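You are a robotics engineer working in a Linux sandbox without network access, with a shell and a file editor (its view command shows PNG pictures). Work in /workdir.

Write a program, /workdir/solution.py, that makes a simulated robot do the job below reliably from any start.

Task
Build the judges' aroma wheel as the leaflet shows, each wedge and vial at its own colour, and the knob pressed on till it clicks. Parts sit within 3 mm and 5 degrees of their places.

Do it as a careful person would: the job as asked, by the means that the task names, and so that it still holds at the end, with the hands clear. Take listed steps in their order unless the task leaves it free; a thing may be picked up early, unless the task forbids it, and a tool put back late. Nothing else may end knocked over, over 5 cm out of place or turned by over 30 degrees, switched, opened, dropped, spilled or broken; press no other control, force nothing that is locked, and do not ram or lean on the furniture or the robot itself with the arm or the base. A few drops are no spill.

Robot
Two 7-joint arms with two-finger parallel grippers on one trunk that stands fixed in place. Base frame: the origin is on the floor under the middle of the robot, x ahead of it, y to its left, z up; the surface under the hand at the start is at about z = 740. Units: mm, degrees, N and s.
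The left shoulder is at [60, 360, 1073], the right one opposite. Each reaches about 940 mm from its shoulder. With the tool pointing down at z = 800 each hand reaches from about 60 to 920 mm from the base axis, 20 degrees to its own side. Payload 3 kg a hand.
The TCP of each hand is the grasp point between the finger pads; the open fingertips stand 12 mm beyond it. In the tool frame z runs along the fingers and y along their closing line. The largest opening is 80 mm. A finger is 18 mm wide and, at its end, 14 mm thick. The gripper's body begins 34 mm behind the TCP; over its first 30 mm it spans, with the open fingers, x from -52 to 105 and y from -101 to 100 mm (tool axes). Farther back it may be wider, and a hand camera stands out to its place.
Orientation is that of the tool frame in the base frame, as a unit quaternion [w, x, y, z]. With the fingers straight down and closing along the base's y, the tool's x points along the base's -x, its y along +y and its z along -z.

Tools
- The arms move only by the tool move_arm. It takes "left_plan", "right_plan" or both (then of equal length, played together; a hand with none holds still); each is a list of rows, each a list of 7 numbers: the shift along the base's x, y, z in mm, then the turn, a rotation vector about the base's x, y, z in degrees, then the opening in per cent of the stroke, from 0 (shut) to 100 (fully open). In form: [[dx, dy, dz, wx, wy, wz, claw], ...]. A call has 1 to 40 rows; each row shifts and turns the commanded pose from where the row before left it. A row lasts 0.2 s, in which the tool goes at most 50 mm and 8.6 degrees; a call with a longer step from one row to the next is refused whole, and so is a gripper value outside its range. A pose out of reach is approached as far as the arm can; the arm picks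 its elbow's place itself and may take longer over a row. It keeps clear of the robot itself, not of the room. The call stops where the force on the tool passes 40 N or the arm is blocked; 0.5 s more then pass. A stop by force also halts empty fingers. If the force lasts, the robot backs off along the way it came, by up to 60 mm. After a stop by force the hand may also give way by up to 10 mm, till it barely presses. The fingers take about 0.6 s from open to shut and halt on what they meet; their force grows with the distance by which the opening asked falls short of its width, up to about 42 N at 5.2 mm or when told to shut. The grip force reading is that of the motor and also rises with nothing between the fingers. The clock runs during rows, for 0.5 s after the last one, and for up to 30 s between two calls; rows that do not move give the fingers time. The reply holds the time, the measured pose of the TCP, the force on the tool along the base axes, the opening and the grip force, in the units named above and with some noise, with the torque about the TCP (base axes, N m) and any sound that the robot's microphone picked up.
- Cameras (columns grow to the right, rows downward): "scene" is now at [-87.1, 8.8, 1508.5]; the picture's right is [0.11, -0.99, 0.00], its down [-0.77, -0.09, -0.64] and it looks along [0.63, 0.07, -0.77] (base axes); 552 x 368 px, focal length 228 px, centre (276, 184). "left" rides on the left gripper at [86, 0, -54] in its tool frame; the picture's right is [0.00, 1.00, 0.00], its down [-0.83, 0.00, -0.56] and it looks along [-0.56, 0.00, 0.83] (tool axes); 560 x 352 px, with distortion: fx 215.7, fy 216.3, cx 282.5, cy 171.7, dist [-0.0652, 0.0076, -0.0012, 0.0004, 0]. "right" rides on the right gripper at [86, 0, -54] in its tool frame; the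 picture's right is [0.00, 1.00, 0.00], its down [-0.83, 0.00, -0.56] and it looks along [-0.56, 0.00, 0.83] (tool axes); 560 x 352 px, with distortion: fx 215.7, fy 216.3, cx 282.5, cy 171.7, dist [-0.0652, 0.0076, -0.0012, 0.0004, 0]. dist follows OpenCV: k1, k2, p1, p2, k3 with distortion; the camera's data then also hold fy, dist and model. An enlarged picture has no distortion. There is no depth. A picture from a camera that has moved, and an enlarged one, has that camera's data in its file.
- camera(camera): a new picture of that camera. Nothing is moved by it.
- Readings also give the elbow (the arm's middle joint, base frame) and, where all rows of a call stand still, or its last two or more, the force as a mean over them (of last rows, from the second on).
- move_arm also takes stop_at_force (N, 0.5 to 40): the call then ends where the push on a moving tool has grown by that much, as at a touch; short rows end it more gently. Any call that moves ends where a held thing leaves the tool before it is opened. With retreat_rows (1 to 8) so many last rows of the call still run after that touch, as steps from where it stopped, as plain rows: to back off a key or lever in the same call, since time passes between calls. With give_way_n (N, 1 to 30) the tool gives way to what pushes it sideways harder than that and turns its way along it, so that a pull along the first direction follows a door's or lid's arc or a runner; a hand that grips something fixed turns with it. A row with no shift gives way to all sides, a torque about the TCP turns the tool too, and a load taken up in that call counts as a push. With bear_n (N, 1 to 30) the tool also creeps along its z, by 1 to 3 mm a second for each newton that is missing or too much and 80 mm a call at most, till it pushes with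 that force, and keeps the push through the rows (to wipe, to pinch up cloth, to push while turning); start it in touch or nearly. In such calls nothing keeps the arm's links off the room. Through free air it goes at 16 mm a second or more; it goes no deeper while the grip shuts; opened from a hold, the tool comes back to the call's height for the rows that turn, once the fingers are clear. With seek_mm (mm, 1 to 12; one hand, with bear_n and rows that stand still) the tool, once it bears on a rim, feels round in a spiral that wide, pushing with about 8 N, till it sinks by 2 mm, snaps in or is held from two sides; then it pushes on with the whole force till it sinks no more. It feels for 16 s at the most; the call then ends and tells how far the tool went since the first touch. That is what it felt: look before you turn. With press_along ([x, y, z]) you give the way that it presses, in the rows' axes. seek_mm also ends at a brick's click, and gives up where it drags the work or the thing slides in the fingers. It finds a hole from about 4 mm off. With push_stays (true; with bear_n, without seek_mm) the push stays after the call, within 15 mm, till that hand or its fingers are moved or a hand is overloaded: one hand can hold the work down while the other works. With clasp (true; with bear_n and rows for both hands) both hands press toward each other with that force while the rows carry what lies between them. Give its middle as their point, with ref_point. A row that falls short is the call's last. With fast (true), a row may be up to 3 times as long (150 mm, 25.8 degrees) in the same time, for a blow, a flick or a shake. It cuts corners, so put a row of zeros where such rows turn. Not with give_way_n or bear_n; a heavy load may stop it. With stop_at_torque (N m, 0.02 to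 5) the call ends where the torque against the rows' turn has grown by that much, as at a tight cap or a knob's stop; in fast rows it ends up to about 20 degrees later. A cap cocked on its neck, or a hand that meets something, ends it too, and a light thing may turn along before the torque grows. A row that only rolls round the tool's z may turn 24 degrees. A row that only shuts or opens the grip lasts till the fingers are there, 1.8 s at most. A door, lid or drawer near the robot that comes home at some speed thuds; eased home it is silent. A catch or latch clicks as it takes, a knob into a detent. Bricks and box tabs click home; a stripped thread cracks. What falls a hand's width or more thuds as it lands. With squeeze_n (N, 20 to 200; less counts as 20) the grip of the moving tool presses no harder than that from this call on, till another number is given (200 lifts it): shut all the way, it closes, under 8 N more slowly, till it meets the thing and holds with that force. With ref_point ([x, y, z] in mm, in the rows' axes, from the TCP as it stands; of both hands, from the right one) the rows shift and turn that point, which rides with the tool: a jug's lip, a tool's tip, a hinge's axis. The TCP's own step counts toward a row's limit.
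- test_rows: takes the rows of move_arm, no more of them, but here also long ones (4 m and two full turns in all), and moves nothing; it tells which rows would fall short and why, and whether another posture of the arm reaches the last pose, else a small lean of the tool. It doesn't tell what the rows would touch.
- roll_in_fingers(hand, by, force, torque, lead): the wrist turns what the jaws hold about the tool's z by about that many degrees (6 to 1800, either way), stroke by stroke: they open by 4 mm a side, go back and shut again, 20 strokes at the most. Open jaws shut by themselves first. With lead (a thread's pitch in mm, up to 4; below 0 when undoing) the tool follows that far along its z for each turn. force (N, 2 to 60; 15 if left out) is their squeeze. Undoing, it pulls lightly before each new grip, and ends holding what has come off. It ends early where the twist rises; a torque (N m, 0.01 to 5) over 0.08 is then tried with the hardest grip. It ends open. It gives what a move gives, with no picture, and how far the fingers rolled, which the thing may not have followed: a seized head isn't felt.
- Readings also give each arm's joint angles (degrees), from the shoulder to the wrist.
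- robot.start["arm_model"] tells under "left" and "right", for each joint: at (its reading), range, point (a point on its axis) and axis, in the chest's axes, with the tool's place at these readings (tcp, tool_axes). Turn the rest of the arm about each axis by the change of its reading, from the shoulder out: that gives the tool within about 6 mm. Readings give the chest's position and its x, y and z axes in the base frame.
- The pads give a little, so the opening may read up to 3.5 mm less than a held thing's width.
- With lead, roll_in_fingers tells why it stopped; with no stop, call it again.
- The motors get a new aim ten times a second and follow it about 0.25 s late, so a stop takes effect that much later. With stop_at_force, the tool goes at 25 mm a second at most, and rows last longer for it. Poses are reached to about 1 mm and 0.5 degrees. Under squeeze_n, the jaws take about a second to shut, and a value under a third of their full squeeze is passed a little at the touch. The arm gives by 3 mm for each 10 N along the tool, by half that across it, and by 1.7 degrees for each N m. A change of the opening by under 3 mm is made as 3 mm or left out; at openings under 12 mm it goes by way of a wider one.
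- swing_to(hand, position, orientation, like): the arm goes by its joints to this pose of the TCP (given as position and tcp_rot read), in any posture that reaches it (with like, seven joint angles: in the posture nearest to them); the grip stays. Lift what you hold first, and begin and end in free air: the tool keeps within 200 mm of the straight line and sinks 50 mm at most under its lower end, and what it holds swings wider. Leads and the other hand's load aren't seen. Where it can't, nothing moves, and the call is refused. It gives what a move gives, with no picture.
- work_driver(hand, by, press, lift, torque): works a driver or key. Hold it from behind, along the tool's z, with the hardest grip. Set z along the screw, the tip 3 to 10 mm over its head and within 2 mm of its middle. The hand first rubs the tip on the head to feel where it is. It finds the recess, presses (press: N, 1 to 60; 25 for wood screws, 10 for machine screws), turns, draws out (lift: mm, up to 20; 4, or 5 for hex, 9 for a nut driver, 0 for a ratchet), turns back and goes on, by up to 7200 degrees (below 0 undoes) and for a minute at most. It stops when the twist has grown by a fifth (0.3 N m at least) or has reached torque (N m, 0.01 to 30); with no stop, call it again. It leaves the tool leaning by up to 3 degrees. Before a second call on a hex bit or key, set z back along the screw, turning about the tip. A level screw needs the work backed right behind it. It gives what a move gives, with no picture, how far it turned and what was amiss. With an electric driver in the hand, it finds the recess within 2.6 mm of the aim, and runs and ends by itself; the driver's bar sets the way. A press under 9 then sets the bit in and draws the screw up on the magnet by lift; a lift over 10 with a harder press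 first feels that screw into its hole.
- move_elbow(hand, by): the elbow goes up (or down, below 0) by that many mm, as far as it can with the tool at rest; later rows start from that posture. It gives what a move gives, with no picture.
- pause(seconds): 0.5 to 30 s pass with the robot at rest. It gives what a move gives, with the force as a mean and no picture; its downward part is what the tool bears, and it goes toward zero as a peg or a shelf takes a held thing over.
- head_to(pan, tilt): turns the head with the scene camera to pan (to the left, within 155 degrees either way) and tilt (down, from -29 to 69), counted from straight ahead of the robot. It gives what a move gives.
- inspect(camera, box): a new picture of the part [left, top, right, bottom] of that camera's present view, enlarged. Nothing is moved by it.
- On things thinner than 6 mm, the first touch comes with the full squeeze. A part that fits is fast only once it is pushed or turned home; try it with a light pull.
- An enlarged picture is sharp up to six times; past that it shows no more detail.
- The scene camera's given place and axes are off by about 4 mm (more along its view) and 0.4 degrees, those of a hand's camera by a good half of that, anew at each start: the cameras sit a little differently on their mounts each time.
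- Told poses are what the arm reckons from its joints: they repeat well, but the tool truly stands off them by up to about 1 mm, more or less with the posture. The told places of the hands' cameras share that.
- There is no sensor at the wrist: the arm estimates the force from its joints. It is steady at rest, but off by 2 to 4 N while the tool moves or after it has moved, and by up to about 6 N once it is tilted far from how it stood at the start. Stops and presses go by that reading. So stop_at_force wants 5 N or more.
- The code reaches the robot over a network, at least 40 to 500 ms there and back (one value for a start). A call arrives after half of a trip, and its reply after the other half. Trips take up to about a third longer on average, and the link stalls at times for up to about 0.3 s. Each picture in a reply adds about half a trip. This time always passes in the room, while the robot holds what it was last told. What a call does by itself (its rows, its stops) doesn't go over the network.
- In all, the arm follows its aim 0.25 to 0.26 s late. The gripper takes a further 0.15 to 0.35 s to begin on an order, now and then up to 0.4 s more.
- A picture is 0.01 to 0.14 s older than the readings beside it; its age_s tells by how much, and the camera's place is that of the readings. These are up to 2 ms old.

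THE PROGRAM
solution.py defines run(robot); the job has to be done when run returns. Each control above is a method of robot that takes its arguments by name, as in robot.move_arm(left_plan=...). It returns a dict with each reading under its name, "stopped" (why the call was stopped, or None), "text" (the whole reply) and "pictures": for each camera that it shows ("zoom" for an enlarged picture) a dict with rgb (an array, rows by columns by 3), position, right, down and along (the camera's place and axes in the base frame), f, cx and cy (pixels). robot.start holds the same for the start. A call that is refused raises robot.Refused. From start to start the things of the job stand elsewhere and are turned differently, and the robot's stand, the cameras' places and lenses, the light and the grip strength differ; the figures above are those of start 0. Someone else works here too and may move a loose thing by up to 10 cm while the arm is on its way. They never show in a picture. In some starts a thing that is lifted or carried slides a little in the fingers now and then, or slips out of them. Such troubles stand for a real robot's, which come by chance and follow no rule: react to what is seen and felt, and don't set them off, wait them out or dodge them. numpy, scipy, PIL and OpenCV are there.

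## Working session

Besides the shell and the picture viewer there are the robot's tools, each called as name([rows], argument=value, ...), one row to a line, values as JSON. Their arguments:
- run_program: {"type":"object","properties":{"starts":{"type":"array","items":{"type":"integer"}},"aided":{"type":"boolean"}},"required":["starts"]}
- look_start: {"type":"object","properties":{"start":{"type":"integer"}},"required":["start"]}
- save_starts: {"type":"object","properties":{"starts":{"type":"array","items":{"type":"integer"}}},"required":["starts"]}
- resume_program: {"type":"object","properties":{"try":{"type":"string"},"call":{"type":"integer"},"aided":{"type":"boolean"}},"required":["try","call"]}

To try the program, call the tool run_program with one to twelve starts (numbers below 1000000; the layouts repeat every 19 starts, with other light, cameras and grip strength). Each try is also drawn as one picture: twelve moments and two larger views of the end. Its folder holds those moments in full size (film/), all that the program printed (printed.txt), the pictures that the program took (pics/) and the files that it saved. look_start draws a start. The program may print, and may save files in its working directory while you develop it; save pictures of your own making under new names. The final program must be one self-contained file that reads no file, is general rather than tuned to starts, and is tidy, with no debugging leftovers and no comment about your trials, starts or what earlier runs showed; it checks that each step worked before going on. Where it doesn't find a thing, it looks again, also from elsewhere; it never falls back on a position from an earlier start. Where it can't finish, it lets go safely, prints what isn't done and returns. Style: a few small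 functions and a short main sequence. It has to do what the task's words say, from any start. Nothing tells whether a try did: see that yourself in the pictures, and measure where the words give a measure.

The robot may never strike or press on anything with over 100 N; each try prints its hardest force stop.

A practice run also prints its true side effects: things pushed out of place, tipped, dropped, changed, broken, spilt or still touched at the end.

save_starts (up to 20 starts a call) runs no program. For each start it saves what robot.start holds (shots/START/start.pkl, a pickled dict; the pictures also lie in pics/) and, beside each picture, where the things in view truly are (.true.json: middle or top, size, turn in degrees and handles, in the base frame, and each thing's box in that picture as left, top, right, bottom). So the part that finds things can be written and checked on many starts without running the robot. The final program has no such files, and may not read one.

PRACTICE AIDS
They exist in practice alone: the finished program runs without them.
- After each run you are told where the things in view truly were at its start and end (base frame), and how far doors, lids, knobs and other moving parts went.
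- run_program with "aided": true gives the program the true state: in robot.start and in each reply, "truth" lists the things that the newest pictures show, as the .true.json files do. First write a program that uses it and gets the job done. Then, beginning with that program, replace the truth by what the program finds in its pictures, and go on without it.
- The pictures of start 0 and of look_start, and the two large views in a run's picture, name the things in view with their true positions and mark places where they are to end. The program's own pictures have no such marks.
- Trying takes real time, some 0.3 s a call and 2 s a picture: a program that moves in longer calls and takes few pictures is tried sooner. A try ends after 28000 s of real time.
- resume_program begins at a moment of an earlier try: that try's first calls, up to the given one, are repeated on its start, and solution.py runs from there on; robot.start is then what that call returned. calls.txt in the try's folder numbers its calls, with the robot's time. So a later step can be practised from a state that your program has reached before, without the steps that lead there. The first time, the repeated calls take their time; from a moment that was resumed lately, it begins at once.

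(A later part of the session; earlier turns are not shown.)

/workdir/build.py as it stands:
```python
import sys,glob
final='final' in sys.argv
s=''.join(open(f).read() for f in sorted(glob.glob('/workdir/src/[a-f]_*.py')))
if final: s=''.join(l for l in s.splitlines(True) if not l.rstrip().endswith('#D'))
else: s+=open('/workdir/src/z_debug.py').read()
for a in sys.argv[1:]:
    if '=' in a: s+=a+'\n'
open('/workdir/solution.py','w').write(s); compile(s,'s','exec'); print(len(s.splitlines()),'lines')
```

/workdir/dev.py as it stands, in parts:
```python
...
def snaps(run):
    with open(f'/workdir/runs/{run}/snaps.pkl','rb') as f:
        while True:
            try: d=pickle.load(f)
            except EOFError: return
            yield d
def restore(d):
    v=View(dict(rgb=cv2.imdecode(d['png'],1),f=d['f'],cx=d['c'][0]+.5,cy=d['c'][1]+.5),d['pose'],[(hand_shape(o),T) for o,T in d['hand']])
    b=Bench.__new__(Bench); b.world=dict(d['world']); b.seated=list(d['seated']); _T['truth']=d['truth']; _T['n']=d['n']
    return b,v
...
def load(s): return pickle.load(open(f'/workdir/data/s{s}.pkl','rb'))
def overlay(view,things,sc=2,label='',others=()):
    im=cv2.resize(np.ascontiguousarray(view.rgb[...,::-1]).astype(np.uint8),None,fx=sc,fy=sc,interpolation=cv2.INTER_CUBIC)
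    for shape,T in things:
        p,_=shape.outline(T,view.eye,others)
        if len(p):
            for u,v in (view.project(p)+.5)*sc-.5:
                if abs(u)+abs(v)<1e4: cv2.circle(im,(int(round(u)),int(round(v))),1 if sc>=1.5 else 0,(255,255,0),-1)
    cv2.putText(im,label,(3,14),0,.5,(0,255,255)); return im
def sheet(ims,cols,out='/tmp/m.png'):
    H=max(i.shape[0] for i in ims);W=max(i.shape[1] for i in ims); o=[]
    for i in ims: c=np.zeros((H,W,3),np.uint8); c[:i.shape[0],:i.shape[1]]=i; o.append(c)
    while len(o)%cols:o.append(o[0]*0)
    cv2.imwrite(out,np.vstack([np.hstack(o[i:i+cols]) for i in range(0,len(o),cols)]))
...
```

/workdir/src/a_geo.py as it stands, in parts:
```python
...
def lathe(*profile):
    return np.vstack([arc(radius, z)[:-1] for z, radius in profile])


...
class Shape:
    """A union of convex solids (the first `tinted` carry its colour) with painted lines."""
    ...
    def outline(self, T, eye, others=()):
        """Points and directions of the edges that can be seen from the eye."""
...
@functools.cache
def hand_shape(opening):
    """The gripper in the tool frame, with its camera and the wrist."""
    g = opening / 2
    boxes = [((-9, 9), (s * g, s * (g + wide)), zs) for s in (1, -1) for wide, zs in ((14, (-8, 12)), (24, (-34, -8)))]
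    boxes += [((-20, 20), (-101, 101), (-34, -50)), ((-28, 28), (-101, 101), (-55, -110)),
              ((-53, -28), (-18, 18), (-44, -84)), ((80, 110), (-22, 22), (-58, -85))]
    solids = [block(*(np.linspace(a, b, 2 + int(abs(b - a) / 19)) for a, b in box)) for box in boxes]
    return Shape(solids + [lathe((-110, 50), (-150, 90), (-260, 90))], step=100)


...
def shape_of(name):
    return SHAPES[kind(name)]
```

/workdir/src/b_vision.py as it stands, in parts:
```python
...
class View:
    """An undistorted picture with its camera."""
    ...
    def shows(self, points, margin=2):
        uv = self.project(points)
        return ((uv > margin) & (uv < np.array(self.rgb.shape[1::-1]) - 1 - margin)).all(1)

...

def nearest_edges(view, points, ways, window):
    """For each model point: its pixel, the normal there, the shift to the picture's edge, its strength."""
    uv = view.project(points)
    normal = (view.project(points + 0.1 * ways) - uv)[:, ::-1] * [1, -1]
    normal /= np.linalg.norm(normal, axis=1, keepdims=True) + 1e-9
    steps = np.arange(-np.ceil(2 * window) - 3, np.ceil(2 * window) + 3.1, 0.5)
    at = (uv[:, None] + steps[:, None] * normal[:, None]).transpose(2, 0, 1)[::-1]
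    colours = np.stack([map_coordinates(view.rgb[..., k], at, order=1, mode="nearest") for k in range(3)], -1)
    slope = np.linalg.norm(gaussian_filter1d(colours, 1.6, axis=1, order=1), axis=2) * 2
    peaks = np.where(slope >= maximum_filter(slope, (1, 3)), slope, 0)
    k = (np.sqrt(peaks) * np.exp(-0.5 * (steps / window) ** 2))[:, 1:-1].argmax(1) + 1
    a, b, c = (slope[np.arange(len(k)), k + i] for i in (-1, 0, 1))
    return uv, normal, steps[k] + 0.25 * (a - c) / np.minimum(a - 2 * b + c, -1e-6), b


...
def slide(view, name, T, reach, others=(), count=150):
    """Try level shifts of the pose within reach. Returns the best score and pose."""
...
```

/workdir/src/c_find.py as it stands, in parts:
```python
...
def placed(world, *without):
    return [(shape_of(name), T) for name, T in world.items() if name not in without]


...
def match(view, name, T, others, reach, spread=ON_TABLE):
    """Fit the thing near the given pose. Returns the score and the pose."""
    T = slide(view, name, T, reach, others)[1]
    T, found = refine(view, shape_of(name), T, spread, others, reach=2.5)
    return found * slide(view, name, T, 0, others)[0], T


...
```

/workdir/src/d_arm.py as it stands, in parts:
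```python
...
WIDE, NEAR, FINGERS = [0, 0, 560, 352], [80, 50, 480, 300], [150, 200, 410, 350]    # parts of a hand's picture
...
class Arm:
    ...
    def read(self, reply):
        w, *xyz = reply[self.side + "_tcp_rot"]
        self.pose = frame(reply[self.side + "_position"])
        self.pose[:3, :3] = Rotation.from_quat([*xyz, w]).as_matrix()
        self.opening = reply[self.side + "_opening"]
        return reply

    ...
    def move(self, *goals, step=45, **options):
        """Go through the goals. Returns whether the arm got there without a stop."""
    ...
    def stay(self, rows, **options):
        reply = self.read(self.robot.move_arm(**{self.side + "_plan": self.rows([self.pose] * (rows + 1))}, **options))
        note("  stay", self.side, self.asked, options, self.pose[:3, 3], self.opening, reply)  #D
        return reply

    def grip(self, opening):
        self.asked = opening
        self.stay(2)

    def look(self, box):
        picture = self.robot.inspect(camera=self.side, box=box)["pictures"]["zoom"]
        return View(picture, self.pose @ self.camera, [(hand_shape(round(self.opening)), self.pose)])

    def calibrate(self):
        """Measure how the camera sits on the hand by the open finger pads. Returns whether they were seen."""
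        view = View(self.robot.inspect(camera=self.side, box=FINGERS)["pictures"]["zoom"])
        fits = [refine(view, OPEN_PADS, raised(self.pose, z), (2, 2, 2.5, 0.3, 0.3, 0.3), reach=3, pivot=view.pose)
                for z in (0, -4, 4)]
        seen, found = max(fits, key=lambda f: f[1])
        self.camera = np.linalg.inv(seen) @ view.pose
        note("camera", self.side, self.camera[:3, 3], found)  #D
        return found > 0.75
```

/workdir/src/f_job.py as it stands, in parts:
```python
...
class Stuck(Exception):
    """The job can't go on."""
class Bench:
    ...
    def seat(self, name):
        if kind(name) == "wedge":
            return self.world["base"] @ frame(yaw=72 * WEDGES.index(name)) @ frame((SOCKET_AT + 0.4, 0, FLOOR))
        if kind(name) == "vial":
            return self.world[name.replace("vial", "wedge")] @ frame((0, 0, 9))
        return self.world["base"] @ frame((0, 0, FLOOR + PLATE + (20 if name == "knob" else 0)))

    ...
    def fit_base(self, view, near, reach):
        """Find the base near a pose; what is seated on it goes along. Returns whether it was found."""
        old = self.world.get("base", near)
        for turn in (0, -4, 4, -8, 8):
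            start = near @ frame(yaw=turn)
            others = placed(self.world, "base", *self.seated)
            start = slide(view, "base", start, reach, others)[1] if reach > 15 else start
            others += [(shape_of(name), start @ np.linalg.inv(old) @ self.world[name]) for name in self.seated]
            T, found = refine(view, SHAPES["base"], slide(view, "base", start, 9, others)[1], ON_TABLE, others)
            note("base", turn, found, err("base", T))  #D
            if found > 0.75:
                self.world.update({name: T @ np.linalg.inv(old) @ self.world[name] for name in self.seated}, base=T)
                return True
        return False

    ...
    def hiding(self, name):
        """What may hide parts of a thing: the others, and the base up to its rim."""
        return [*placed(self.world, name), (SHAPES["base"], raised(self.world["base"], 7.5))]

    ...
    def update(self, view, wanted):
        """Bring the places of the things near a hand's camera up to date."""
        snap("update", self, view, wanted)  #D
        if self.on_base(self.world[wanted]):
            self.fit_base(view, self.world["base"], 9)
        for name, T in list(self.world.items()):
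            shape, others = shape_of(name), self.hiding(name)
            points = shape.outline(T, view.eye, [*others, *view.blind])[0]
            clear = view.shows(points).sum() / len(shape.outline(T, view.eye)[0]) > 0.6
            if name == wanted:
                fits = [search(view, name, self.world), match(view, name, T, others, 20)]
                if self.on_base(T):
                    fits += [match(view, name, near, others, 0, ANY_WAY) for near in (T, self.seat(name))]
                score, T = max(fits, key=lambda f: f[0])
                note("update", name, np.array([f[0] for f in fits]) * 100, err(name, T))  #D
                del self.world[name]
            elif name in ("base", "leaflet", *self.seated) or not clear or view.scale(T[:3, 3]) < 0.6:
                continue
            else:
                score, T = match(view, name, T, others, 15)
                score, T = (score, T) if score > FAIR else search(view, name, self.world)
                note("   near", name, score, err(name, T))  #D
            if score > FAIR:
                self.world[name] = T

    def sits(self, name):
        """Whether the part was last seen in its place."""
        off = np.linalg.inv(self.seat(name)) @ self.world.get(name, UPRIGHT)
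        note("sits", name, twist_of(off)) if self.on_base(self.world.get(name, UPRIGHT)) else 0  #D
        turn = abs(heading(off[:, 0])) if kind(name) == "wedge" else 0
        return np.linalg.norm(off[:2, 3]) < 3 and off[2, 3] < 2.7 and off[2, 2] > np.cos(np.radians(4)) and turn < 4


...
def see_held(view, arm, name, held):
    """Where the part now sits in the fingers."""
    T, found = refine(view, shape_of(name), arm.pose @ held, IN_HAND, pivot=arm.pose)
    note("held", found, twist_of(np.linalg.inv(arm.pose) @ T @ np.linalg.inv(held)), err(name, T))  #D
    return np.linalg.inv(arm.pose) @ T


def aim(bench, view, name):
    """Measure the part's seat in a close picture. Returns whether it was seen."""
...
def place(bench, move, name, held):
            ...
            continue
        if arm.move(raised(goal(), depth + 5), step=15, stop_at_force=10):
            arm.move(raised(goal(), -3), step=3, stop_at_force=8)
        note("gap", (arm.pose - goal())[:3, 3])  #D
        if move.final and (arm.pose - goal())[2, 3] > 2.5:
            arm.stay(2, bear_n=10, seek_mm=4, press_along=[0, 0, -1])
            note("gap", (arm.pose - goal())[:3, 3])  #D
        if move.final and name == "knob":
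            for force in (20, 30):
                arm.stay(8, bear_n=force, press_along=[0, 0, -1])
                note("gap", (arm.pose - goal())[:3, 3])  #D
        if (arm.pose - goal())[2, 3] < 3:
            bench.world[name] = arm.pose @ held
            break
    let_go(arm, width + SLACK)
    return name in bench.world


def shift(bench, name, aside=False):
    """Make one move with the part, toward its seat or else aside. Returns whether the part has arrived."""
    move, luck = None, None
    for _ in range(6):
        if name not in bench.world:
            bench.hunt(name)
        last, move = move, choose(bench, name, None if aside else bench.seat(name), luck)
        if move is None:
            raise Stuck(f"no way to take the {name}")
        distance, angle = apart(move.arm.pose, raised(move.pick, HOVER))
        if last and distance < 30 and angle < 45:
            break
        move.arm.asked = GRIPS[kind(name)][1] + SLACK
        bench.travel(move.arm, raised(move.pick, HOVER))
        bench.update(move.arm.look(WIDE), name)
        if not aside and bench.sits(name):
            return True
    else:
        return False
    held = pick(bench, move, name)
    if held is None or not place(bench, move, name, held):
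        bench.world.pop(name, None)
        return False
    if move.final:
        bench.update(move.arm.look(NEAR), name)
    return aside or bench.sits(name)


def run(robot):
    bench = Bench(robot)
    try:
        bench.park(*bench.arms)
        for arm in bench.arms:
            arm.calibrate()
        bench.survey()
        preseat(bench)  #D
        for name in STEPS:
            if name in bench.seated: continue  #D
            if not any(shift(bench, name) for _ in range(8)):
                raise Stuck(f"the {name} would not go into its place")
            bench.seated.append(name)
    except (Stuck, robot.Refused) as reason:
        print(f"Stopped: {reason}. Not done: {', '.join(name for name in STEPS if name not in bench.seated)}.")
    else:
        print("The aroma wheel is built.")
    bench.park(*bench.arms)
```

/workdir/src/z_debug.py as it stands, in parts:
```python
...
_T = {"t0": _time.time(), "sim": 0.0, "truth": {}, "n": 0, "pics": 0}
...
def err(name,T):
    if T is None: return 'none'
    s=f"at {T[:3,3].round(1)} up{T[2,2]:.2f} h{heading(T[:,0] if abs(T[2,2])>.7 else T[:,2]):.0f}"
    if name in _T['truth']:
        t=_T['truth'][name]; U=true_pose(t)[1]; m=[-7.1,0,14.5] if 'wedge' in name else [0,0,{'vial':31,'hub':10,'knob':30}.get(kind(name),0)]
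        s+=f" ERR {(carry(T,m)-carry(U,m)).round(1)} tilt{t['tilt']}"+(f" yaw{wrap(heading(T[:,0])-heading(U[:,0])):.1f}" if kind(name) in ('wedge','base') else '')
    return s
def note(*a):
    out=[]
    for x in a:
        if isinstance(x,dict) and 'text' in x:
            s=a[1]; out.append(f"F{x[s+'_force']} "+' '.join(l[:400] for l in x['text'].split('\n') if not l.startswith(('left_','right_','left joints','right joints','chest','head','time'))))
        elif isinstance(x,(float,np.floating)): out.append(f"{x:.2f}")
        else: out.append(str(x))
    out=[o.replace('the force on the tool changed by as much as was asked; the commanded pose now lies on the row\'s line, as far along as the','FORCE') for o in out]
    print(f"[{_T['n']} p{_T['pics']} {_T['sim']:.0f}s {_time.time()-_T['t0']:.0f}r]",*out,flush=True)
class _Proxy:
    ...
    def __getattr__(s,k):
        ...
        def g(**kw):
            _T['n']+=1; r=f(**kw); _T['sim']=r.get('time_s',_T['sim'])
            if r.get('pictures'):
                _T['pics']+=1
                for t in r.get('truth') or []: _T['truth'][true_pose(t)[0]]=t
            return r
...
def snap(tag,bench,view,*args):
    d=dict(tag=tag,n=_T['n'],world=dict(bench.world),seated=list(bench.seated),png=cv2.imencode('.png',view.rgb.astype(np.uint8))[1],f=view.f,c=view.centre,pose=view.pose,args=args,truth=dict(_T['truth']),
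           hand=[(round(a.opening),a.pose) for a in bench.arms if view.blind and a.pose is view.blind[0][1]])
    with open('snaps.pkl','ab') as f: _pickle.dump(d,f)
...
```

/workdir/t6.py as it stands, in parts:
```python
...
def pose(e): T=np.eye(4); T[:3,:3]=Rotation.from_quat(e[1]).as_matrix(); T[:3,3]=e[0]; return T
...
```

```bash
cd /workdir && python - <<'E'
p='src/a_geo.py'; s=open(p).read()
s=s.replace('''def hand_shape(opening):
    """The gripper in the tool frame, with its camera and the wrist."""''','''def hand_shape(opening, whole=True):
    """The gripper in the tool frame; the whole of it includes the camera and the wrist."""''')
s=s.replace('''    return Shape(solids + [lathe((-110, 50), (-150, 90), (-260, 90))], step=100)''','''    return Shape(solids + [lathe((-110, 50), (-150, 90), (-260, 90))] if whole else solids[:5], step=100)''')
open(p,'w').write(s)
p='src/d_arm.py'; s=open(p).read()
s=s.replace("hand_shape(round(self.opening)), self.pose","hand_shape(round(self.opening), False), self.pose")
s=s.replace('''        view = View(self.robot.inspect(camera=self.side, box=FINGERS)''','''        if self.opening < 79:
            self.grip(80)
        view = View(self.robot.inspect(camera=self.side, box=FINGERS)''')
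open(p,'w').write(s)
p='dev.py'; s=open(p).read()
s=s.replace("hand_shape(o),T","hand_shape(o,False),T")
open(p,'w').write(s)
p='src/z_debug.py'; s=open(p).read()
s=s.replace("            _T['n']+=1; r=f(**kw)","            if _T['n']-_T.get('mark',0)>LIMIT: _T['mark']=1e9; raise Stuck('DEV LIMIT')\n            _T['n']+=1; r=f(**kw)")
s+="LIMIT=90\ndef progress(name): _T['mark']=_T['n']; note('DONE',name)\n"
open(p,'w').write(s)
p='src/f_job.py'; s=open(p).read()
s=s.replace("            bench.seated.append(name)\n","            bench.seated.append(name)\n            progress(name)  #D\n")
open(p,'w').write(s)
E
python build.py PRESEAT=5 LIMIT=60
```

```text
910 lines
```

resume_program(try="012_start0", call=86, aided=true)

```text
start 0: the program ran to its end; ended at 328 s after 85 calls; force stops 0; side effects: none; picture: runs/014_start0/film.png
truly, at the start (base frame, mm): purple wedge middle [698.0, 350.0, 754.0], turned 172.0 degrees; purple aroma vial middle [447.0, -266.0, 771.0], turned 141.0 degrees; red wedge middle [711.0, -215.0, 754.0], turned 169.0 degrees; red aroma vial middle [594.0, -168.0, 771.0], turned -119.0 degrees; yellow wedge middle [487.0, 197.0, 754.0], turned -73.0 degrees; yellow aroma vial middle [369.0, -379.0, 771.0], turned 128.0 degrees; green wedge middle [368.0, 404.0, 754.0], turned 27.0 degrees; green aroma vial middle [613.0, -317.0, 771.0], turned -135.0 degrees; brown wedge middle [647.0, 207.0, 754.0], turned -119.0 degrees; brown aroma vial middle [607.0, -248.0, 771.0], turned -43.0 degrees; brass hub middle [694.0, -340.0, 750.0], turned -102.0 degrees; centre knob middle [716.0, -549.0, 754.0], turned 95.0 degrees; vial rack middle [545.0, -290.0, 751.0], turned -90.0 degrees; aroma wheel base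 middle [610.0, 0.0, 769.0], turned -90.0 degrees; leaflet middle [905.0, -75.0, 873.0], turned -94.0 degrees
truly, at the end (base frame, mm): purple wedge middle [554.0, 0.0, 768.0], turned -90.0 degrees; purple aroma vial middle [447.0, -266.0, 771.0], turned 141.0 degrees; red wedge middle [593.0, -53.0, 768.0], turned -18.0 degrees; red aroma vial middle [594.0, -168.0, 771.0], turned -119.0 degrees; yellow wedge middle [655.0, -34.0, 768.0], turned 54.0 degrees; yellow aroma vial middle [369.0, -379.0, 771.0], turned 128.0 degrees; green wedge middle [657.0, 33.0, 768.0], turned 126.0 degrees; green aroma vial middle [613.0, -317.0, 771.0], turned -135.0 degrees; brown wedge middle [592.0, 53.0, 768.0], turned -162.0 degrees; brown aroma vial middle [607.0, -248.0, 771.0], turned -43.0 degrees; brass hub middle [610.0, 0.0, 773.0], turned -40.0 degrees; centre knob middle [610.0, 0.0, 813.0], turned -108.0 degrees
ight 13 {} [ 536.1 -124.   874. ] F[-2.2, -0.3, 0.2] 
[65 p16 289s 192r]    near red vial 0.59 at [ 594.1 -167.   740.1] up1.00 h-3 ERR [0.1 1.  0.1] tilt0
[65 p16 289s 193r] update knob [30.6  0. ] at [656.4 180.2 753.4] up0.03 h-18 ERR [ 74.9 170.9 -58.7] tilt0
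[65 p16 289s 193r] plan knob left cost 14.97 tip -90 to [415.1  26.6 752.5] 0.03
[66 p16 294s 196r]   move right 13 {} [ 400.1 -600.6 1081.2] F[-0.1, 1.8, 0.6] 
[68 p16 298s 201r]   move left 14 {} [703.  164.2 842.4] F[-0.5, 0.3, 0.6] 
[69 p17 298s 202r] update knob [5.7 0. ] at [880.3 208.2 753.4] up0.03 h-156 ERR [242.9 196.  -58.7] tilt0
[70 p17 302s 207r]   move left 14 {} [ 399.8  600.2 1080.6] F[-1.5, 1.1, 0.2] 
[73 p19 304s 212r] base 0 0.82 at [617.7  -4.3 740. ] up1.00 h180 ERR [ 7.7 -4.3  0. ] tilt0 yaw-0.2
[75 p21 304s 215r] find rack 0.69 at [ 552.6 -295.6  740. ] up1.00 h90 ERR [ 7.6 -5.6  0. ] tilt0
[75 p21 304s 215r] find brown vial 0.59 at [ 614.7 -253.6  740. ] up1.00 h-1 ERR [ 7.7 -5.6 -0. ] tilt0
[75 p21 304s 215r] find green vial 0.61 at [ 621.4 -323.4  740. ] up1.00 h-0 ERR [ 8.4 -6.4 -0. ] tilt0
[75 p21 304s 216r] find yellow vial 0.59 at [ 374.6 -384.5  740. ] up1.00 h0 ERR [ 5.6 -5.5 -0. ] tilt0
[75 p21 304s 216r] find red vial 0.57 at [ 601.8 -172.6  740. ] up1.00 h1 ERR [ 7.8 -4.6 -0. ] tilt0
[75 p21 304s 216r] find purple vial 0.58 at [ 453.7 -270.8  740. ] up1.00 h0 ERR [ 6.7 -4.8 -0. ] tilt0
[75 p21 304s 216r] find knob 0.04 at [706.8 -68.1 753.4] up0.03 h-135 ERR [ 75.4 -89.1 -58.7] tilt0
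[76 p21 311s 220r]   move right 12 {} [ 420.2 -149.5  960. ] F[0.5, 0.8, 0.3] 
[77 p22 311s 222r] find knob 0.16 at [ 529.9 -219.6  753.4] up0.03 h97 ERR [ -83.5 -189.8  -58.7] tilt0
[78 p22 315s 225r]   move right 8 {} [ 420.1 -420.2  959.7] F[-1.0, 1.1, -1.4] 
[79 p23 315s 227r] find knob 0.16 at [752.6 179.6 753.4] up0.03 h144 ERR [118.3 197.1 -58.7] tilt0
[80 p23 318s 230r]   move right 6 {} [ 400.2 -600.6 1080.3] F[0.9, 1.0, 0.0] 
[81 p23 321s 233r]   move left 12 {} [420.4 149.3 959.5] F[-0.3, 0.2, -0.6] 
[82 p24 321s 235r] find knob 0.22 at [779.2 -62.1 753.4] up0.03 h-161 ERR [140.8 -71.7 -58.7] tilt0
[83 p24 325s 239r]   move left 8 {} [419.  421.2 960. ] F[-0.3, -0.2, 1.2] 
[84 p25 325s 240r] find knob 0.19 at [ 731.8 -211.9  753.4] up0.03 h112 ERR [ 110.4 -184.2  -58.7] tilt0
Stopped: DEV LIMIT. Not done: knob, brown vial, green vial, yellow vial, red vial, purple vial.
[85 p25 327s 242r]   move left 6 {} [ 400.4  600.  1080.1] F[-2.0, -0.1, -1.3] 
[85 p25 327s 242r] end
```

```bash
cd /workdir && cut -c1-520 runs/014_start0/printed.txt | grep -v "find \| near " | head -100
```

```text
[1 p0 170s 3r]   move left 15 {} [ 400.3  600.4 1080.6] F[-0.6, 0.8, -1.0] 
[2 p0 172s 5r]   stay right 80 {} [ 398.6 -601.6 1079.8] 79.80 F[-0.8, -0.1, -1.4] 
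[3 p1 172s 7r] camera right [ 85.2  -0.1 -56.5] 0.95
[4 p2 172s 9r] camera left [ 86.1   0.9 -53.7] 0.92
[7 p4 174s 14r] base 0 0.76 at [618.4  -4.1 740. ] up1.00 h180
[9 p6 174s 20r] plan hub right cost 2.99 tip 10 to [618.4  -4.1 764. ] 1.00
[11 p6 183s 25r]   move right 12 {} [ 704.6 -347.6  844.6] F[1.0, 1.9, -0.6] 
[12 p7 183s 26r] update hub [52.1 52.5] at [ 694.4 -339.6  740. ] up1.00 h-1 ERR [ 0.4  0.4 -0. ] tilt0
[12 p7 183s 27r] plan hub right cost 2.95 tip 10 to [618.4  -4.1 764. ] 1.00
[14 p7 186s 28r]   move right 3 {} [ 694.5 -338.9  847.3] F[-0.6, 0.9, -0.4] 
[15 p7 190s 31r]   move right 10 {'stop_at_force': 12} [ 694.3 -340.2  760.1] F[0.0, 0.7, 1.0] 
[16 p7 192s 34r]   stay right 0 {} [ 694.3 -340.2  759.9] 27.50 F[0.5, 0.6, 1.3] 
[17 p7 195s 40r]   move right 12 {} [619.3  -3.8 864.1] F[-1.1, -0.3, -2.8] 
[18 p8 195s 41r] held 0.87 [-0.3 -0.5 -0.2  0.  -0.5  0.5] at [619.4  -3.  844.3] up1.00 h59 ERR [0.4 0.9 0.3] tilt0
[18 p8 195s 41r] base 0 0.84 at [610.2   0.7 740. ] up1.00 h180 ERR [ 0.2  0.7 -0. ] tilt0 yaw-0.1
[19 p8 198s 47r]   move right 4 {'stop_at_force': 10} [610.1  -0.2 824.1] F[1.1, 0.8, 0.2] 
[20 p8 202s 54r]   move right 16 {'stop_at_force': 8} [610.1  -0.2 783. ] F[-0.8, -1.7, 3.7] 
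[20 p8 202s 54r] gap [-0.  -0.2 -0.8]
[21 p8 204s 59r]   stay right 42 {} [610.1  -0.2 783. ] 41.60 F[0.4, -0.6, 0.0] 
[22 p8 206s 60r]   move right 5 {} [609.6  -0.3 865.7] F[0.4, 1.5, -0.3] 
[23 p9 206s 62r] base 0 0.91 at [610.6   0.6 740.4] up1.00 h180 ERR [0.6 0.6 0.4] tilt0 yaw-0.1
[23 p9 206s 62r] update hub [10.8 45.2 52.2 51.9] at [610.5   1.9 760. ] up1.00 h60 ERR [ 0.5  1.8 -3. ] tilt0
[23 p9 206s 62r] sits hub [   0.    -1.3   -4.3   -0.6   -0.3 -119.9]
[23 p9 206s 62r] DONE hub
[23 p9 206s 62r] plan knob right cost 12.19 tip -50 to [400.6 -59.4 740. ] 1.00
[25 p9 213s 69r]   move right 23 {} [ 718.6 -566.8  841. ] F[0.3, 3.1, 0.4] 
[26 p10 213s 71r] update knob [30.2 30. ] at [ 713.9 -518.4  753.4] up0.03 h-86 ERR [-0.3  0.6  0.3] tilt88
[26 p10 213s 71r] plan knob right cost 11.42 tip -50 to [400.6 -59.4 740. ] 1.00
[28 p10 216s 75r]   move right 2 {} [ 715.8 -569.5  842.2] F[-0.7, 4.6, 0.3] 
[29 p10 221s 79r]   move right 10 {'stop_at_force': 12} [ 716.9 -568.5  757.6] F[-1.4, 1.6, 1.0] 
[30 p10 222s 82r]   stay right 0 {} [ 716.8 -568.5  757.5] 28.10 F[-1.1, 1.7, 1.1] 
[31 p10 230s 95r]   move right 35 {} [400.2 -61.9 850.7] F[-1.1, 3.5, 0.3] 
[32 p11 230s 97r] held 0.96 [ 0.9 -0.  -0.9  0.1 -1.4 -1.5] at [400.2 -59.3 800.4] up1.00 h111 ERR [ 0.8 -0.1  0.4] tilt1
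[33 p11 233s 101r]   move right 4 {'stop_at_force': 10} [401.8 -60.6 810.6] F[0.3, 4.2, 1.0] 
[34 p11 236s 106r]   move right 9 {'stop_at_force': 8} [401.5 -60.7 791. ] F[0.3, 4.2, 1.9] stopped in row 9 (right hand): FORCE tool got
[34 p11 236s 106r] gap [ 0.3 -0.1  0.6]
[35 p11 237s 107r]   stay right 44 {} [401.5 -60.7 791. ] 44.10 F[-0.1, 4.8, 0.9] 
[36 p11 239s 109r]   move right 5 {} [401.4 -60.9 875.4] F[-2.0, 3.5, 0.1] 
[36 p11 239s 109r] plan knob right cost -0.29 tip 0 to [610.5   0.6 784.4] 1.00
[38 p11 242s 112r]   move right 8 {} [400.7 -58.8 876.2] F[-0.3, -1.0, 0.9] 
[39 p12 242s 113r] update knob [51.7 52.7] at [399.6 -59.7 740.6] up1.00 h113 ERR [-0.2  0.5  0.6] tilt0
[39 p12 242s 113r] plan knob right cost -0.37 tip 0 to [610.5   0.6 784.4] 1.00
[41 p12 244s 116r]   move right 2 {} [400.5 -59.4 874.7] F[0.5, 0.3, 0.1] 
[42 p12 248s 119r]   move right 10 {'stop_at_force': 12} [398.8 -59.9 790.9] F[0.2, 0.9, 1.8] 
[43 p12 250s 123r]   stay right 0 {} [399.  -59.9 791.2] 28.30 F[-0.2, 1.7, 2.1] 
[44 p12 253s 128r]   move right 9 {} [609.5   0.4 894.7] F[-0.6, 1.1, 0.6] 
[45 p13 253s 129r] held 0.85 [ 0.4  0.6  0.1  1.1  0.6 -0.8] at [611.   -0.5 844.1] up1.00 h81 ERR [0.4 0.8 0.1] tilt2
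[45 p13 253s 129r] base 0 0.97 at [610.3   0.9 740.4] up1.00 h180 ERR [0.3 0.9 0.4] tilt0 yaw-0.1
[46 p13 256s 134r]   move right 4 {'stop_at_force': 10} [609.8   1.7 855.5] F[0.6, -0.1, 1.2] 
[47 p13 258s 138r]   move right 9 {'stop_at_force': 8} [609.6   1.4 847.1] F[-0.9, -0.9, 0.7] stopped in row 6 (right hand): FORCE tool got
[47 p13 258s 138r] gap [-0.3  0.2 12. ]
[48 p13 260s 145r]   stay right 0 {'bear_n': 10, 'seek_mm': 4, 'press_along': [0, 0, -1]} [610.5   1.9 835.5] 28.30 F[1.9, 1.5, 2.4] the right tool went since the first touch: [0.8, 0.3, -11.3] stopped in row 2 (right hand): it sank and bears again, or is held from two sides; the commanded pose is now the measured one
[48 p13 260s 145r] gap [0.6 0.7 0.4]
[49 p13 263s 152r]   stay right 0 {'bear_n': 20, 'press_along': [0, 0, -1]} [610.5   2.1 834.2] 28.10 F[-4.6, -4.7, 20.6] heard: snap
[49 p13 263s 152r] gap [ 0.6  0.9 -0.9]
[50 p13 265s 160r]   stay right 0 {'bear_n': 30, 'press_along': [0, 0, -1]} [610.5   2.2 834.1] 28.10 F[-7.8, -7.3, 29.1] 
[50 p13 265s 160r] gap [ 0.6  1.  -1. ]
[51 p13 267s 165r]   stay right 44 {} [610.5   1.5 834.1] 44.10 F[1.7, 0.6, 0.8] 
[52 p13 269s 166r]   move right 5 {} [610.6   2.3 905. ] F[1.5, 1.5, -1.6] 
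[53 p14 269s 167r] base 0 0.97 at [610.1   0.6 740.2] up1.00 h180 ERR [0.1 0.6 0.2] tilt0 yaw-0.1
[53 p14 269s 168r] update knob [42.8 29.4 30.2 33.7] at [738.4 197.7 753.4] up0.03 h-89 ERR [128.9 167.7 -58.7] tilt0
[53 p14 269s 169r] plan knob left cost 14.62 tip -100 to [565.1 326.6 752.5] 0.03
[54 p14 275s 174r]   move right 16 {} [ 400.5 -600.7 1081.5] F[-0.3, 1.6, -2.3] 
[56 p14 279s 178r]   move left 15 {} [739.1 147.  842.5] F[-2.0, 0.9, 0.3] 
[57 p15 279s 180r] update knob [26.  0.] at [ 535.7 -123.9  740. ] up1.00 h1 ERR [ -74.3 -123.9  -43. ] tilt0
[57 p15 279s 180r] plan knob left cost -0.37 tip 0 to [610.1   0.6 784.2] 1.00
[58 p15 279s 182r] 6 left hand would fall short: row 1, 2, 3, 4 (row 1: joint 1 at its end (1 is at the shoulder); short by 54.0 mm and 2.0 degrees; another posture of the arm reaches the last pose) [[ 739.1  147.   842.5   -8.9   -9.2  -88.6]
 [ 535.7 -123.9  875.     0.    -0.   -89. ]
 [ 535.7 -123.9  790.     0.    -0.   -89. ]
 [ 535.7 -123.9  900.     0.    -0.   -89. ]
 [ 610.1    0.5  919.2    0.     0.   -80.1]
 [ 610.1    0.5  834.2    0.     0.   -80.1]]
[58 p15 279s 182r] out of reach
[58 p15 279s 182r] plan knob left cost 0.20 tip -10 to [610.1   0.6 784.2] 1.00
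[59 p15 279s 183r] 6 left hand would fall short: row 1, 2, 3 (row 1: joint 1 at its end (1 is at the shoulder); short by 8.0 mm and 0.0 degrees; another posture of the arm reaches the last pose) [[ 739.1  147.   842.5   -8.9   -9.2  -88.6]
 [ 535.7 -123.9  875.    -8.6   -7.4  -98.7]
 [ 535.7 -123.9  790.    -8.6   -7.4  -98.7]
 [ 535.7 -123.9  900.    -8.6   -7.4  -98.7]
 [ 610.1    0.5  919.2   -6.9   -8.3  -79.9]
 [ 610.1    0.5  834.2   -6.9   -8.3  -79.9]]
[59 p15 279s 183r] out of reach
[59 p15 279s 183r] plan knob left cost 0.08 tip 0 to [610.1   0.6 784.2] 1.00
[60 p15 279s 183r] 6 left hand would fall short: row 1, 2, 3, 4 (row 1: joint 1 at its end (1 is at the shoulder); short by 54.0 mm and 2.0 degrees; another posture of the arm reaches the last pose) [[ 739.1  147.   842.5   -8.9   -9.2  -88.6]
 [ 535.7 -123.9  875.     0.    -0.   -99. ]
 [ 535.7 -123.9  790.     0.    -0.   -99. ]
 [ 535.7 -123.9  900.     0.    -0.   -99. ]
 [ 610.1    0.5  919.2    0.     0.   -80.1]
 [ 610.1    0.5  834.2    0.     0.   -80.1]]
[60 p15 279s 183r] out of reach
[60 p15 279s 184r] plan knob left cost 0.40 tip -10 to [610.1   0.6 784.2] 1.00
[61 p15 279s 184r] 6 left hand would fall short: row 1, 2, 3 (row 1: joint 1 at its end (1 is at the shoulder); short by 4.0 mm and 0.0 degrees; another posture of the arm reaches the last pose) [[ 739.1  147.   842.5   -8.9   -9.2  -88.6]
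 [ 535.7 -123.9  875.    -7.8   -7.9  -88.7]
 [ 535.7 -123.9  790.    -7.8   -7.9  -88.7]
 [ 535.7 -123.9  900.    -7.8   -7.9  -88.7]
 [ 610.1    0.5  919.2   -6.9   -8.3  -79.9]
 [ 610.1    0.5  834.2   -6.9   -8.3  -79.9]]
[61 p15 279s 184r] out of reach
[61 p15 279s 184r] plan knob right cost 0.43 tip 0 to [610.1   0.6 784.2] 1.00
[62 p15 286s 188r]   move left 15 {} [ 400.4  601.  1080.2] F[-0.8, -0.8, -1.1] 
[64 p15 289s 191r]   move right 13 {} [ 536.1 -124.   874. ] F[-2.2, -0.3, 0.2] 
```

```bash
cd /workdir && cat > t12.py <<'E'
from dev import *
ims=[]
for d in snaps(sys.argv[1]):
    if d['n'] in map(int,sys.argv[2:]):
        b,v=restore(d); name=d['args'][0]
        ims.append(overlay(v,[],1.5,str(d['n'])))
        if d['tag']=='update': b.update(v,name); th=placed(b.world)
        else:
            class A: pose=d['args'][1]
            held=see_held(v,A,name,d['args'][2]); v.blind.append((shape_of(name),A.pose@held)); aim(b,v,name); th=placed(b.world)+[v.blind[-1]]
        ims.append(overlay(v,th,1.5,str(d['n']),th+v.blind))
sheet(ims,2)
E
python t12.py 014_start0 53 57 65
```

```text
[53 p0 0s 0r] base 0 0.97 at [610.1   0.6 740.2] up1.00 h180 ERR [0.1 0.6 0.2] tilt0 yaw-0.1
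[53 p0 0s 1r] update knob [42.79 29.35 30.21 33.71] at [738.4 197.7 753.4] up0.03 h-89 ERR [128.9 167.7 -58.7] tilt0
[57 p0 0s 2r] update knob [25.98  0.  ] at [ 535.7 -123.9  740. ] up1.00 h1 ERR [ -74.3 -123.9  -43. ] tilt0
[65 p0 0s 2r]    near red vial 0.59 at [ 594.1 -167.   740.1] up1.00 h-3 ERR [0.1 1.  0.1] tilt0
[65 p0 0s 3r] update knob [30.63  0.  ] at [656.4 180.2 753.4] up0.03 h-18 ERR [ 74.9 170.9 -58.7] tilt0
```

View /tmp/m.png

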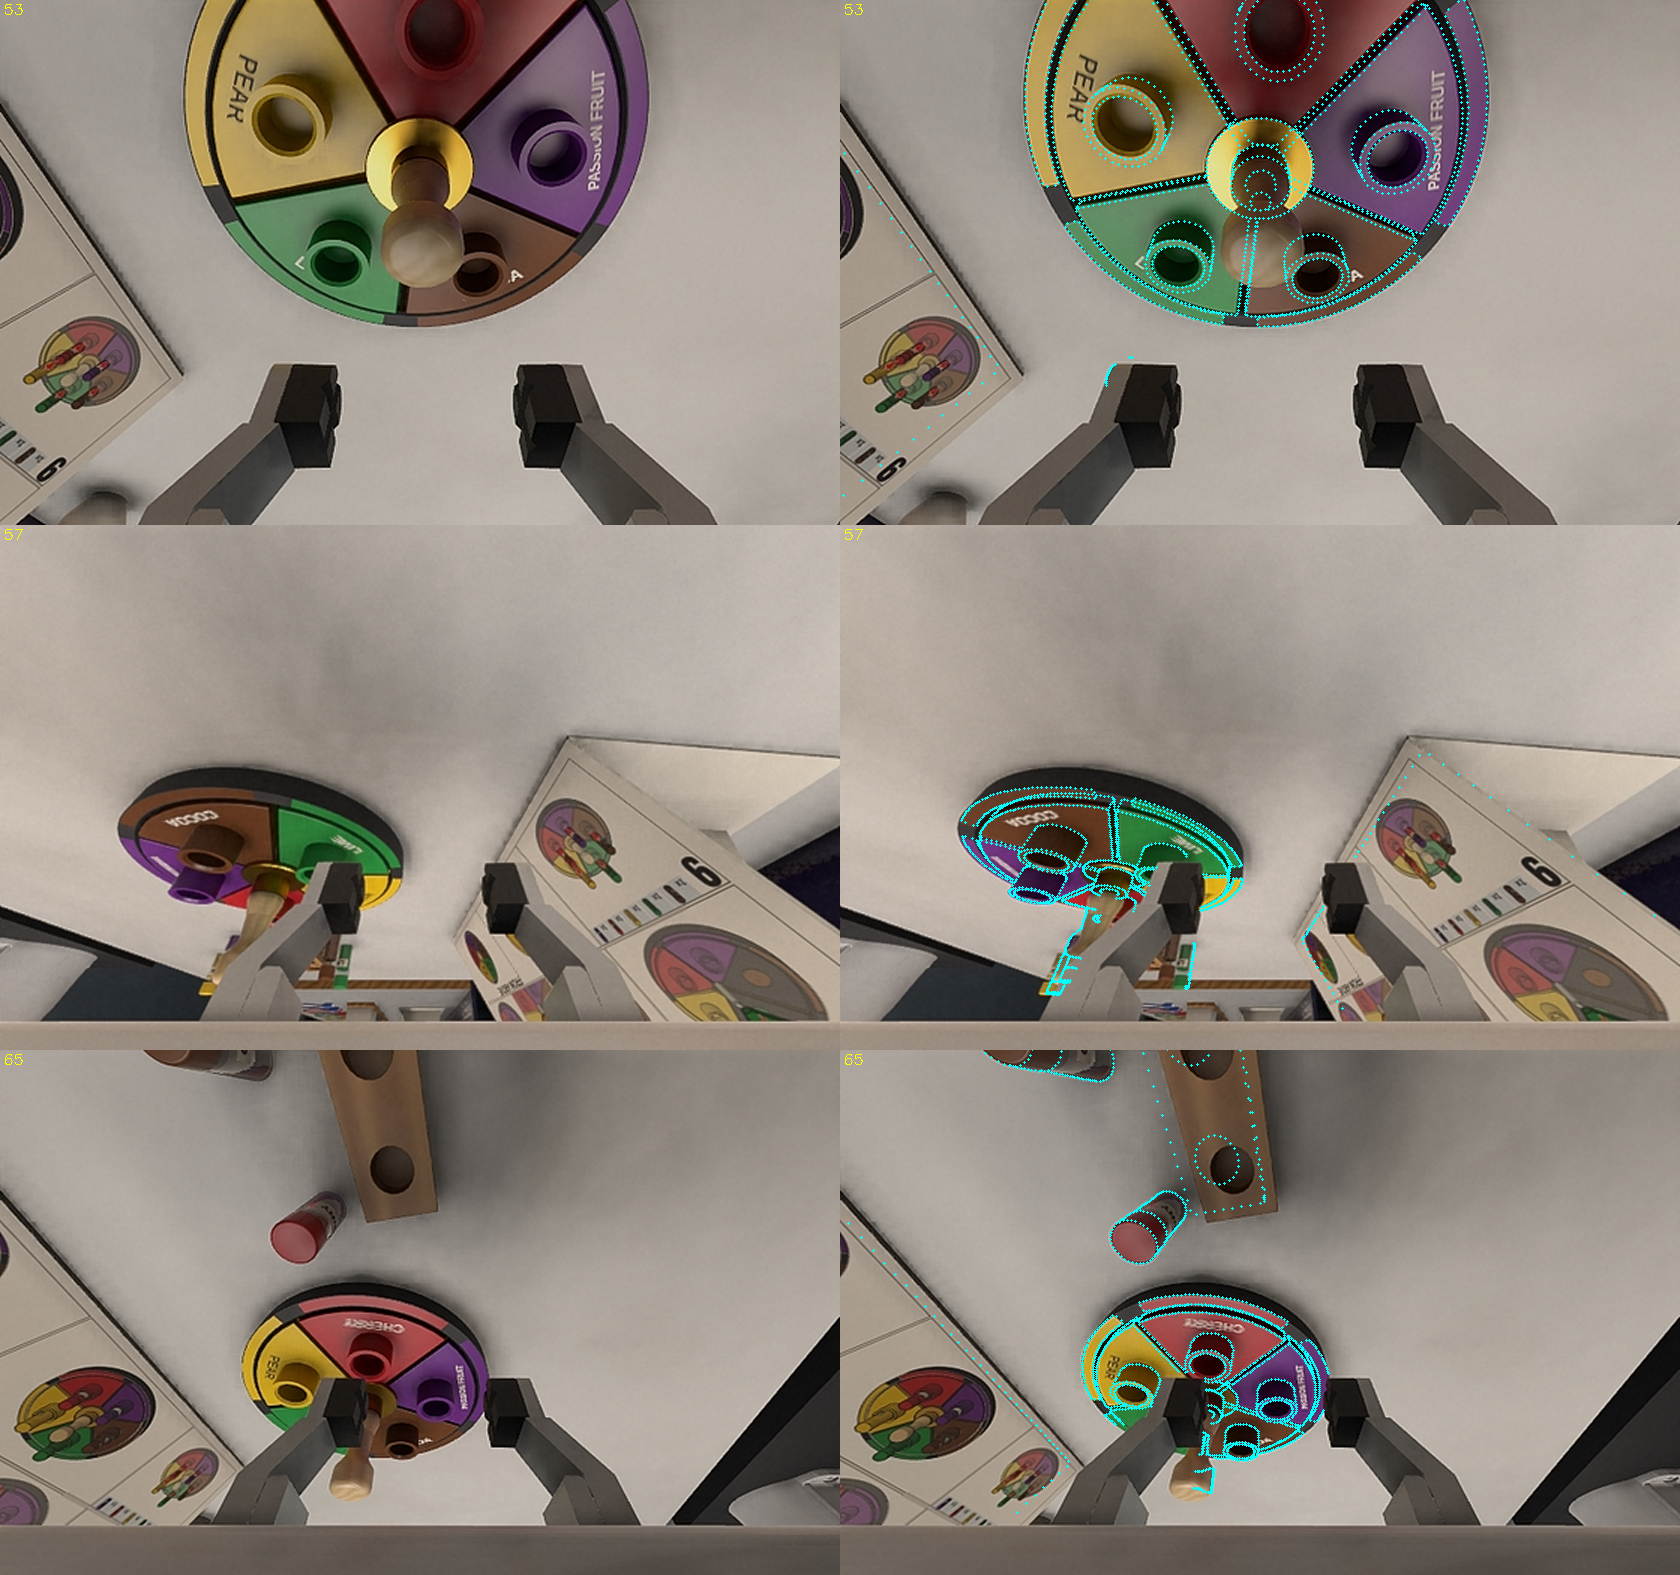

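```bash
cd /workdir && python - <<'E'
import pickle
s=pickle.load(open('shots/0/start.pkl','rb'))
for side in ('left','right'):
    m=s['arm_model'][side]
    print(side, m if not isinstance(m,dict) else '')
    for k,v in m.items(): print(k,v)
print([k for k in s])
print(s['text'][:1500])
E
cat t7.py | head -60
```

```text
left 
at [4.7, -8.48, 3.48, 132.86, 0.65, 55.56, 7.82]
range [[-164.0, 164.0], [-99.0, 99.0], [-164.0, 164.0], [6.0, 174.0], [-164.0, 164.0], [-33.0, 179.0], [-209.0, 119.0]]
point [[60.0, 360.0, 0.0], [60.0, 360.0, 0.0], [13.6, 363.8, 312.5], [94.3, 352.2, 324.7], [454.3, 302.0, 175.9], [454.3, 302.0, 175.9], [541.6, 290.0, 68.9]]
axis [[0.0, 0.0, -1.0], [0.082, 0.9966, 0.0], [0.1469, -0.0121, -0.9891], [0.1416, 0.9899, 0.0089], [-0.8176, 0.1119, 0.5649], [0.1353, 0.9908, -0.0004], [-0.0007, 0.0005, 1.0]]
slides [False, False, False, False, False, False, False]
tcp [541.7, 290.0, -31.1]
tool_axes [[-1.0, -0.0008, -0.0007], [-0.0008, 1.0, -0.0005], [0.0007, -0.0005, -1.0]]
right 
at [19.06, 0.25, 5.24, 130.31, -0.02, 49.4, 24.3]
range [[-164.0, 164.0], [-99.0, 99.0], [-164.0, 164.0], [6.0, 174.0], [-164.0, 164.0], [-33.0, 179.0], [-209.0, 119.0]]
point [[60.0, -360.0, 0.0], [60.0, -360.0, 0.0], [61.3, -359.5, 316.0], [136.5, -325.6, 315.6], [451.3, -183.4, 128.6], [451.3, -183.4, 128.6], [531.5, -147.1, 21.7]]
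axis [[0.0, 0.0, 1.0], [-0.3265, 0.9452, 0.0], [0.0042, 0.0014, 1.0], [-0.4115, 0.9114, 0.0004], [0.6923, 0.3128, -0.6503], [-0.4117, 0.9113, 0.0001], [0.0006, 0.0004, -1.0]]
slides [False, False, False, False, False, False, False]
tcp [531.6, -147.1, -78.3]
tool_axes [[-1.0, -0.0003, -0.0006], [-0.0003, 1.0, 0.0004], [0.0006, 0.0004, -1.0]]
['stopped', 'text', 'time_s', 'left_position', 'left_tcp_rot', 'left_force', 'left_wrist_torque', 'left_opening', 'left_finger_force', 'left_joint angles', 'left_elbow', 'right_position', 'right_tcp_rot', 'right_force', 'right_wrist_torque', 'right_opening', 'right_finger_force', 'right_joint angles', 'right_elbow', 'chest position', 'chest axes', 'head pan, tilt', 'pictures', 'arm_model']
time_s: 0.0
left_position: [541.6, 290.1, 1041.9]
left_tcp_rot: [0.0, 0.0, 1.0, 0.0]
left_force: [0.0, 0.0, 0.0]
left_wrist_torque: [0.0, 0.0, 0.0]
left_opening: 80.0
left_finger_force: 0.0
left_joint angles: [4.7, -8.5, 3.5, 132.9, 0.6, 55.6, 7.8]
left_elbow: [94.0, 351.8, 1398.0]
right_position: [531.6, -147.3, 994.7]
right_tcp_rot: [0.0, 0.0, 1.0, 0.0]
right_force: [0.0, 0.0, 0.0]
right_wrist_torque: [0.0, 0.0, 0.0]
right_opening: 80.0
right_finger_force: 0.0
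right_joint angles: [19.1, 0.3, 5.2, 130.3, 0.0, 49.4, 24.3]
right_elbow: [135.8, -326.0, 1389.0]
chest position: [-0.1, 0.1, 1072.9]
chest axes: [[1.0, -0.0002, 0.0], [0.0002, 1.0, 0.0], [0.0, 0.0, 1.0]]
head pan, tilt: [6.5, 50.5]
from dev import *
for s,pts in ((0,[(298,303),(673,301),(276,8),(689,8)]),(9,[(281,326),(642,267),(219,30)]),(6,[(221,309),(572,309),(207,39),(574,39)])):
    d=load(s); tr=truth(s); v=View(d['mid']['pic']); _,B=slide(v,'base',tr['base'],16,1.5); B,q=refine(v,SHAPES['base'],B,ON_TABLE,reach=2)
    v=View(d['mid']['pic'],frame((tr['base']-B)[:3,3]))
    P=(np.array(pts)+.5)/1.5-.5
    a,b=v.lift(P[0],742),v.lift(P[1],742); L=frame((a+b)/2*[1,1,0]+[0,0,740],heading(a-b)-90); w=np.linalg.norm(a-b)/2
    print(s,'w',w,L[:3,3],heading(L[:,0]),tr['leaflet'][:3,3] if 'leaflet' in tr else None)
    e=carry(np.linalg.inv(L),v.eye)
    for p,sg in zip(P[2:],(1,-1)):
        q=carry(np.linalg.inv(L),v.lift(p,740)); print(e+(q-e)*(sg*w-e[1])/(q[1]-e[1]),e+(q-e)*(263-e[2])/(q[2]-e[2]))
    print([ (k,d[k]['pic']['f'],d[k]['pic']['cx'],d[k]['pic']['cy']) for k in ('full','left','mid','right')])
```

```bash
cd /workdir && python - <<'E'
p='src/b_vision.py'; s=open(p).read()
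s=s.replace('''def nearest_edges(''','''def in_sight(view, shape, T, others):
    """The share of the shape's outline that the picture shows."""
    seen = shape.outline(T, view.eye, [*others, *view.blind])[0]
    return view.shows(seen).sum() / len(shape.outline(T, view.eye)[0])


def nearest_edges(''')
open(p,'w').write(s)
p='src/c_find.py'; s=open(p).read()
s=s.replace('''    return found * slide(view, name, T, 0, others)[0], T''','''    return found * slide(view, name, T, 0, others)[0] * min(in_sight(view, shape_of(name), T, others) / 0.55, 1) ** 2, T''')
open(p,'w').write(s)
p='src/f_job.py'; s=open(p).read()
s=s.replace('''            shape, others = shape_of(name), self.hiding(name)
            points = shape.outline(T, view.eye, [*others, *view.blind])[0]
            clear = view.shows(points).sum() / len(shape.outline(T, view.eye)[0]) > 0.6
''','''            others = self.hiding(name)
            clear = in_sight(view, shape_of(name), T, others) > 0.6
''')
s=s.replace('''            for force in (20, 30):
                arm.stay(8, bear_n=force, press_along=[0, 0, -1])
                note("gap", (arm.pose - goal())[:3, 3])  #D
''','''            any("snap" in arm.stay(8, bear_n=force, press_along=[0, 0, -1])["text"] for force in (20, 30))
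''')
s=s.replace('''    if move.final:
        bench.update(move.arm.look(NEAR), name)
    return aside or bench.sits(name)''','''    if move.final:
        view = move.arm.look(NEAR)
        snap("check", bench, view, name)  #D
        bench.fit_base(view, bench.world["base"], 9)
        score, bench.world[name] = match(view, name, bench.seat(name), bench.hiding(name), 0, (3, 3, 0.3, 1, 1, 3))
        note("check", score, err(name, bench.world[name]))  #D
        if score < 0.15:
            bench.update(view, name)
    return aside or bench.sits(name)''')
s=s.replace("found > 0.75:","found > 0.65:")
open(p,'w').write(s)
p='src/z_debug.py'; s=open(p).read()
s=s.replace('''f"F{x[s+'_force']} "''','''f"F{x[s+'_force']} o{x[s+'_opening']} J{[round(j) for j in x[s+'_joint angles']]} "''')
open(p,'w').write(s)
E
python build.py LIMIT=70
```

```text
918 lines
```

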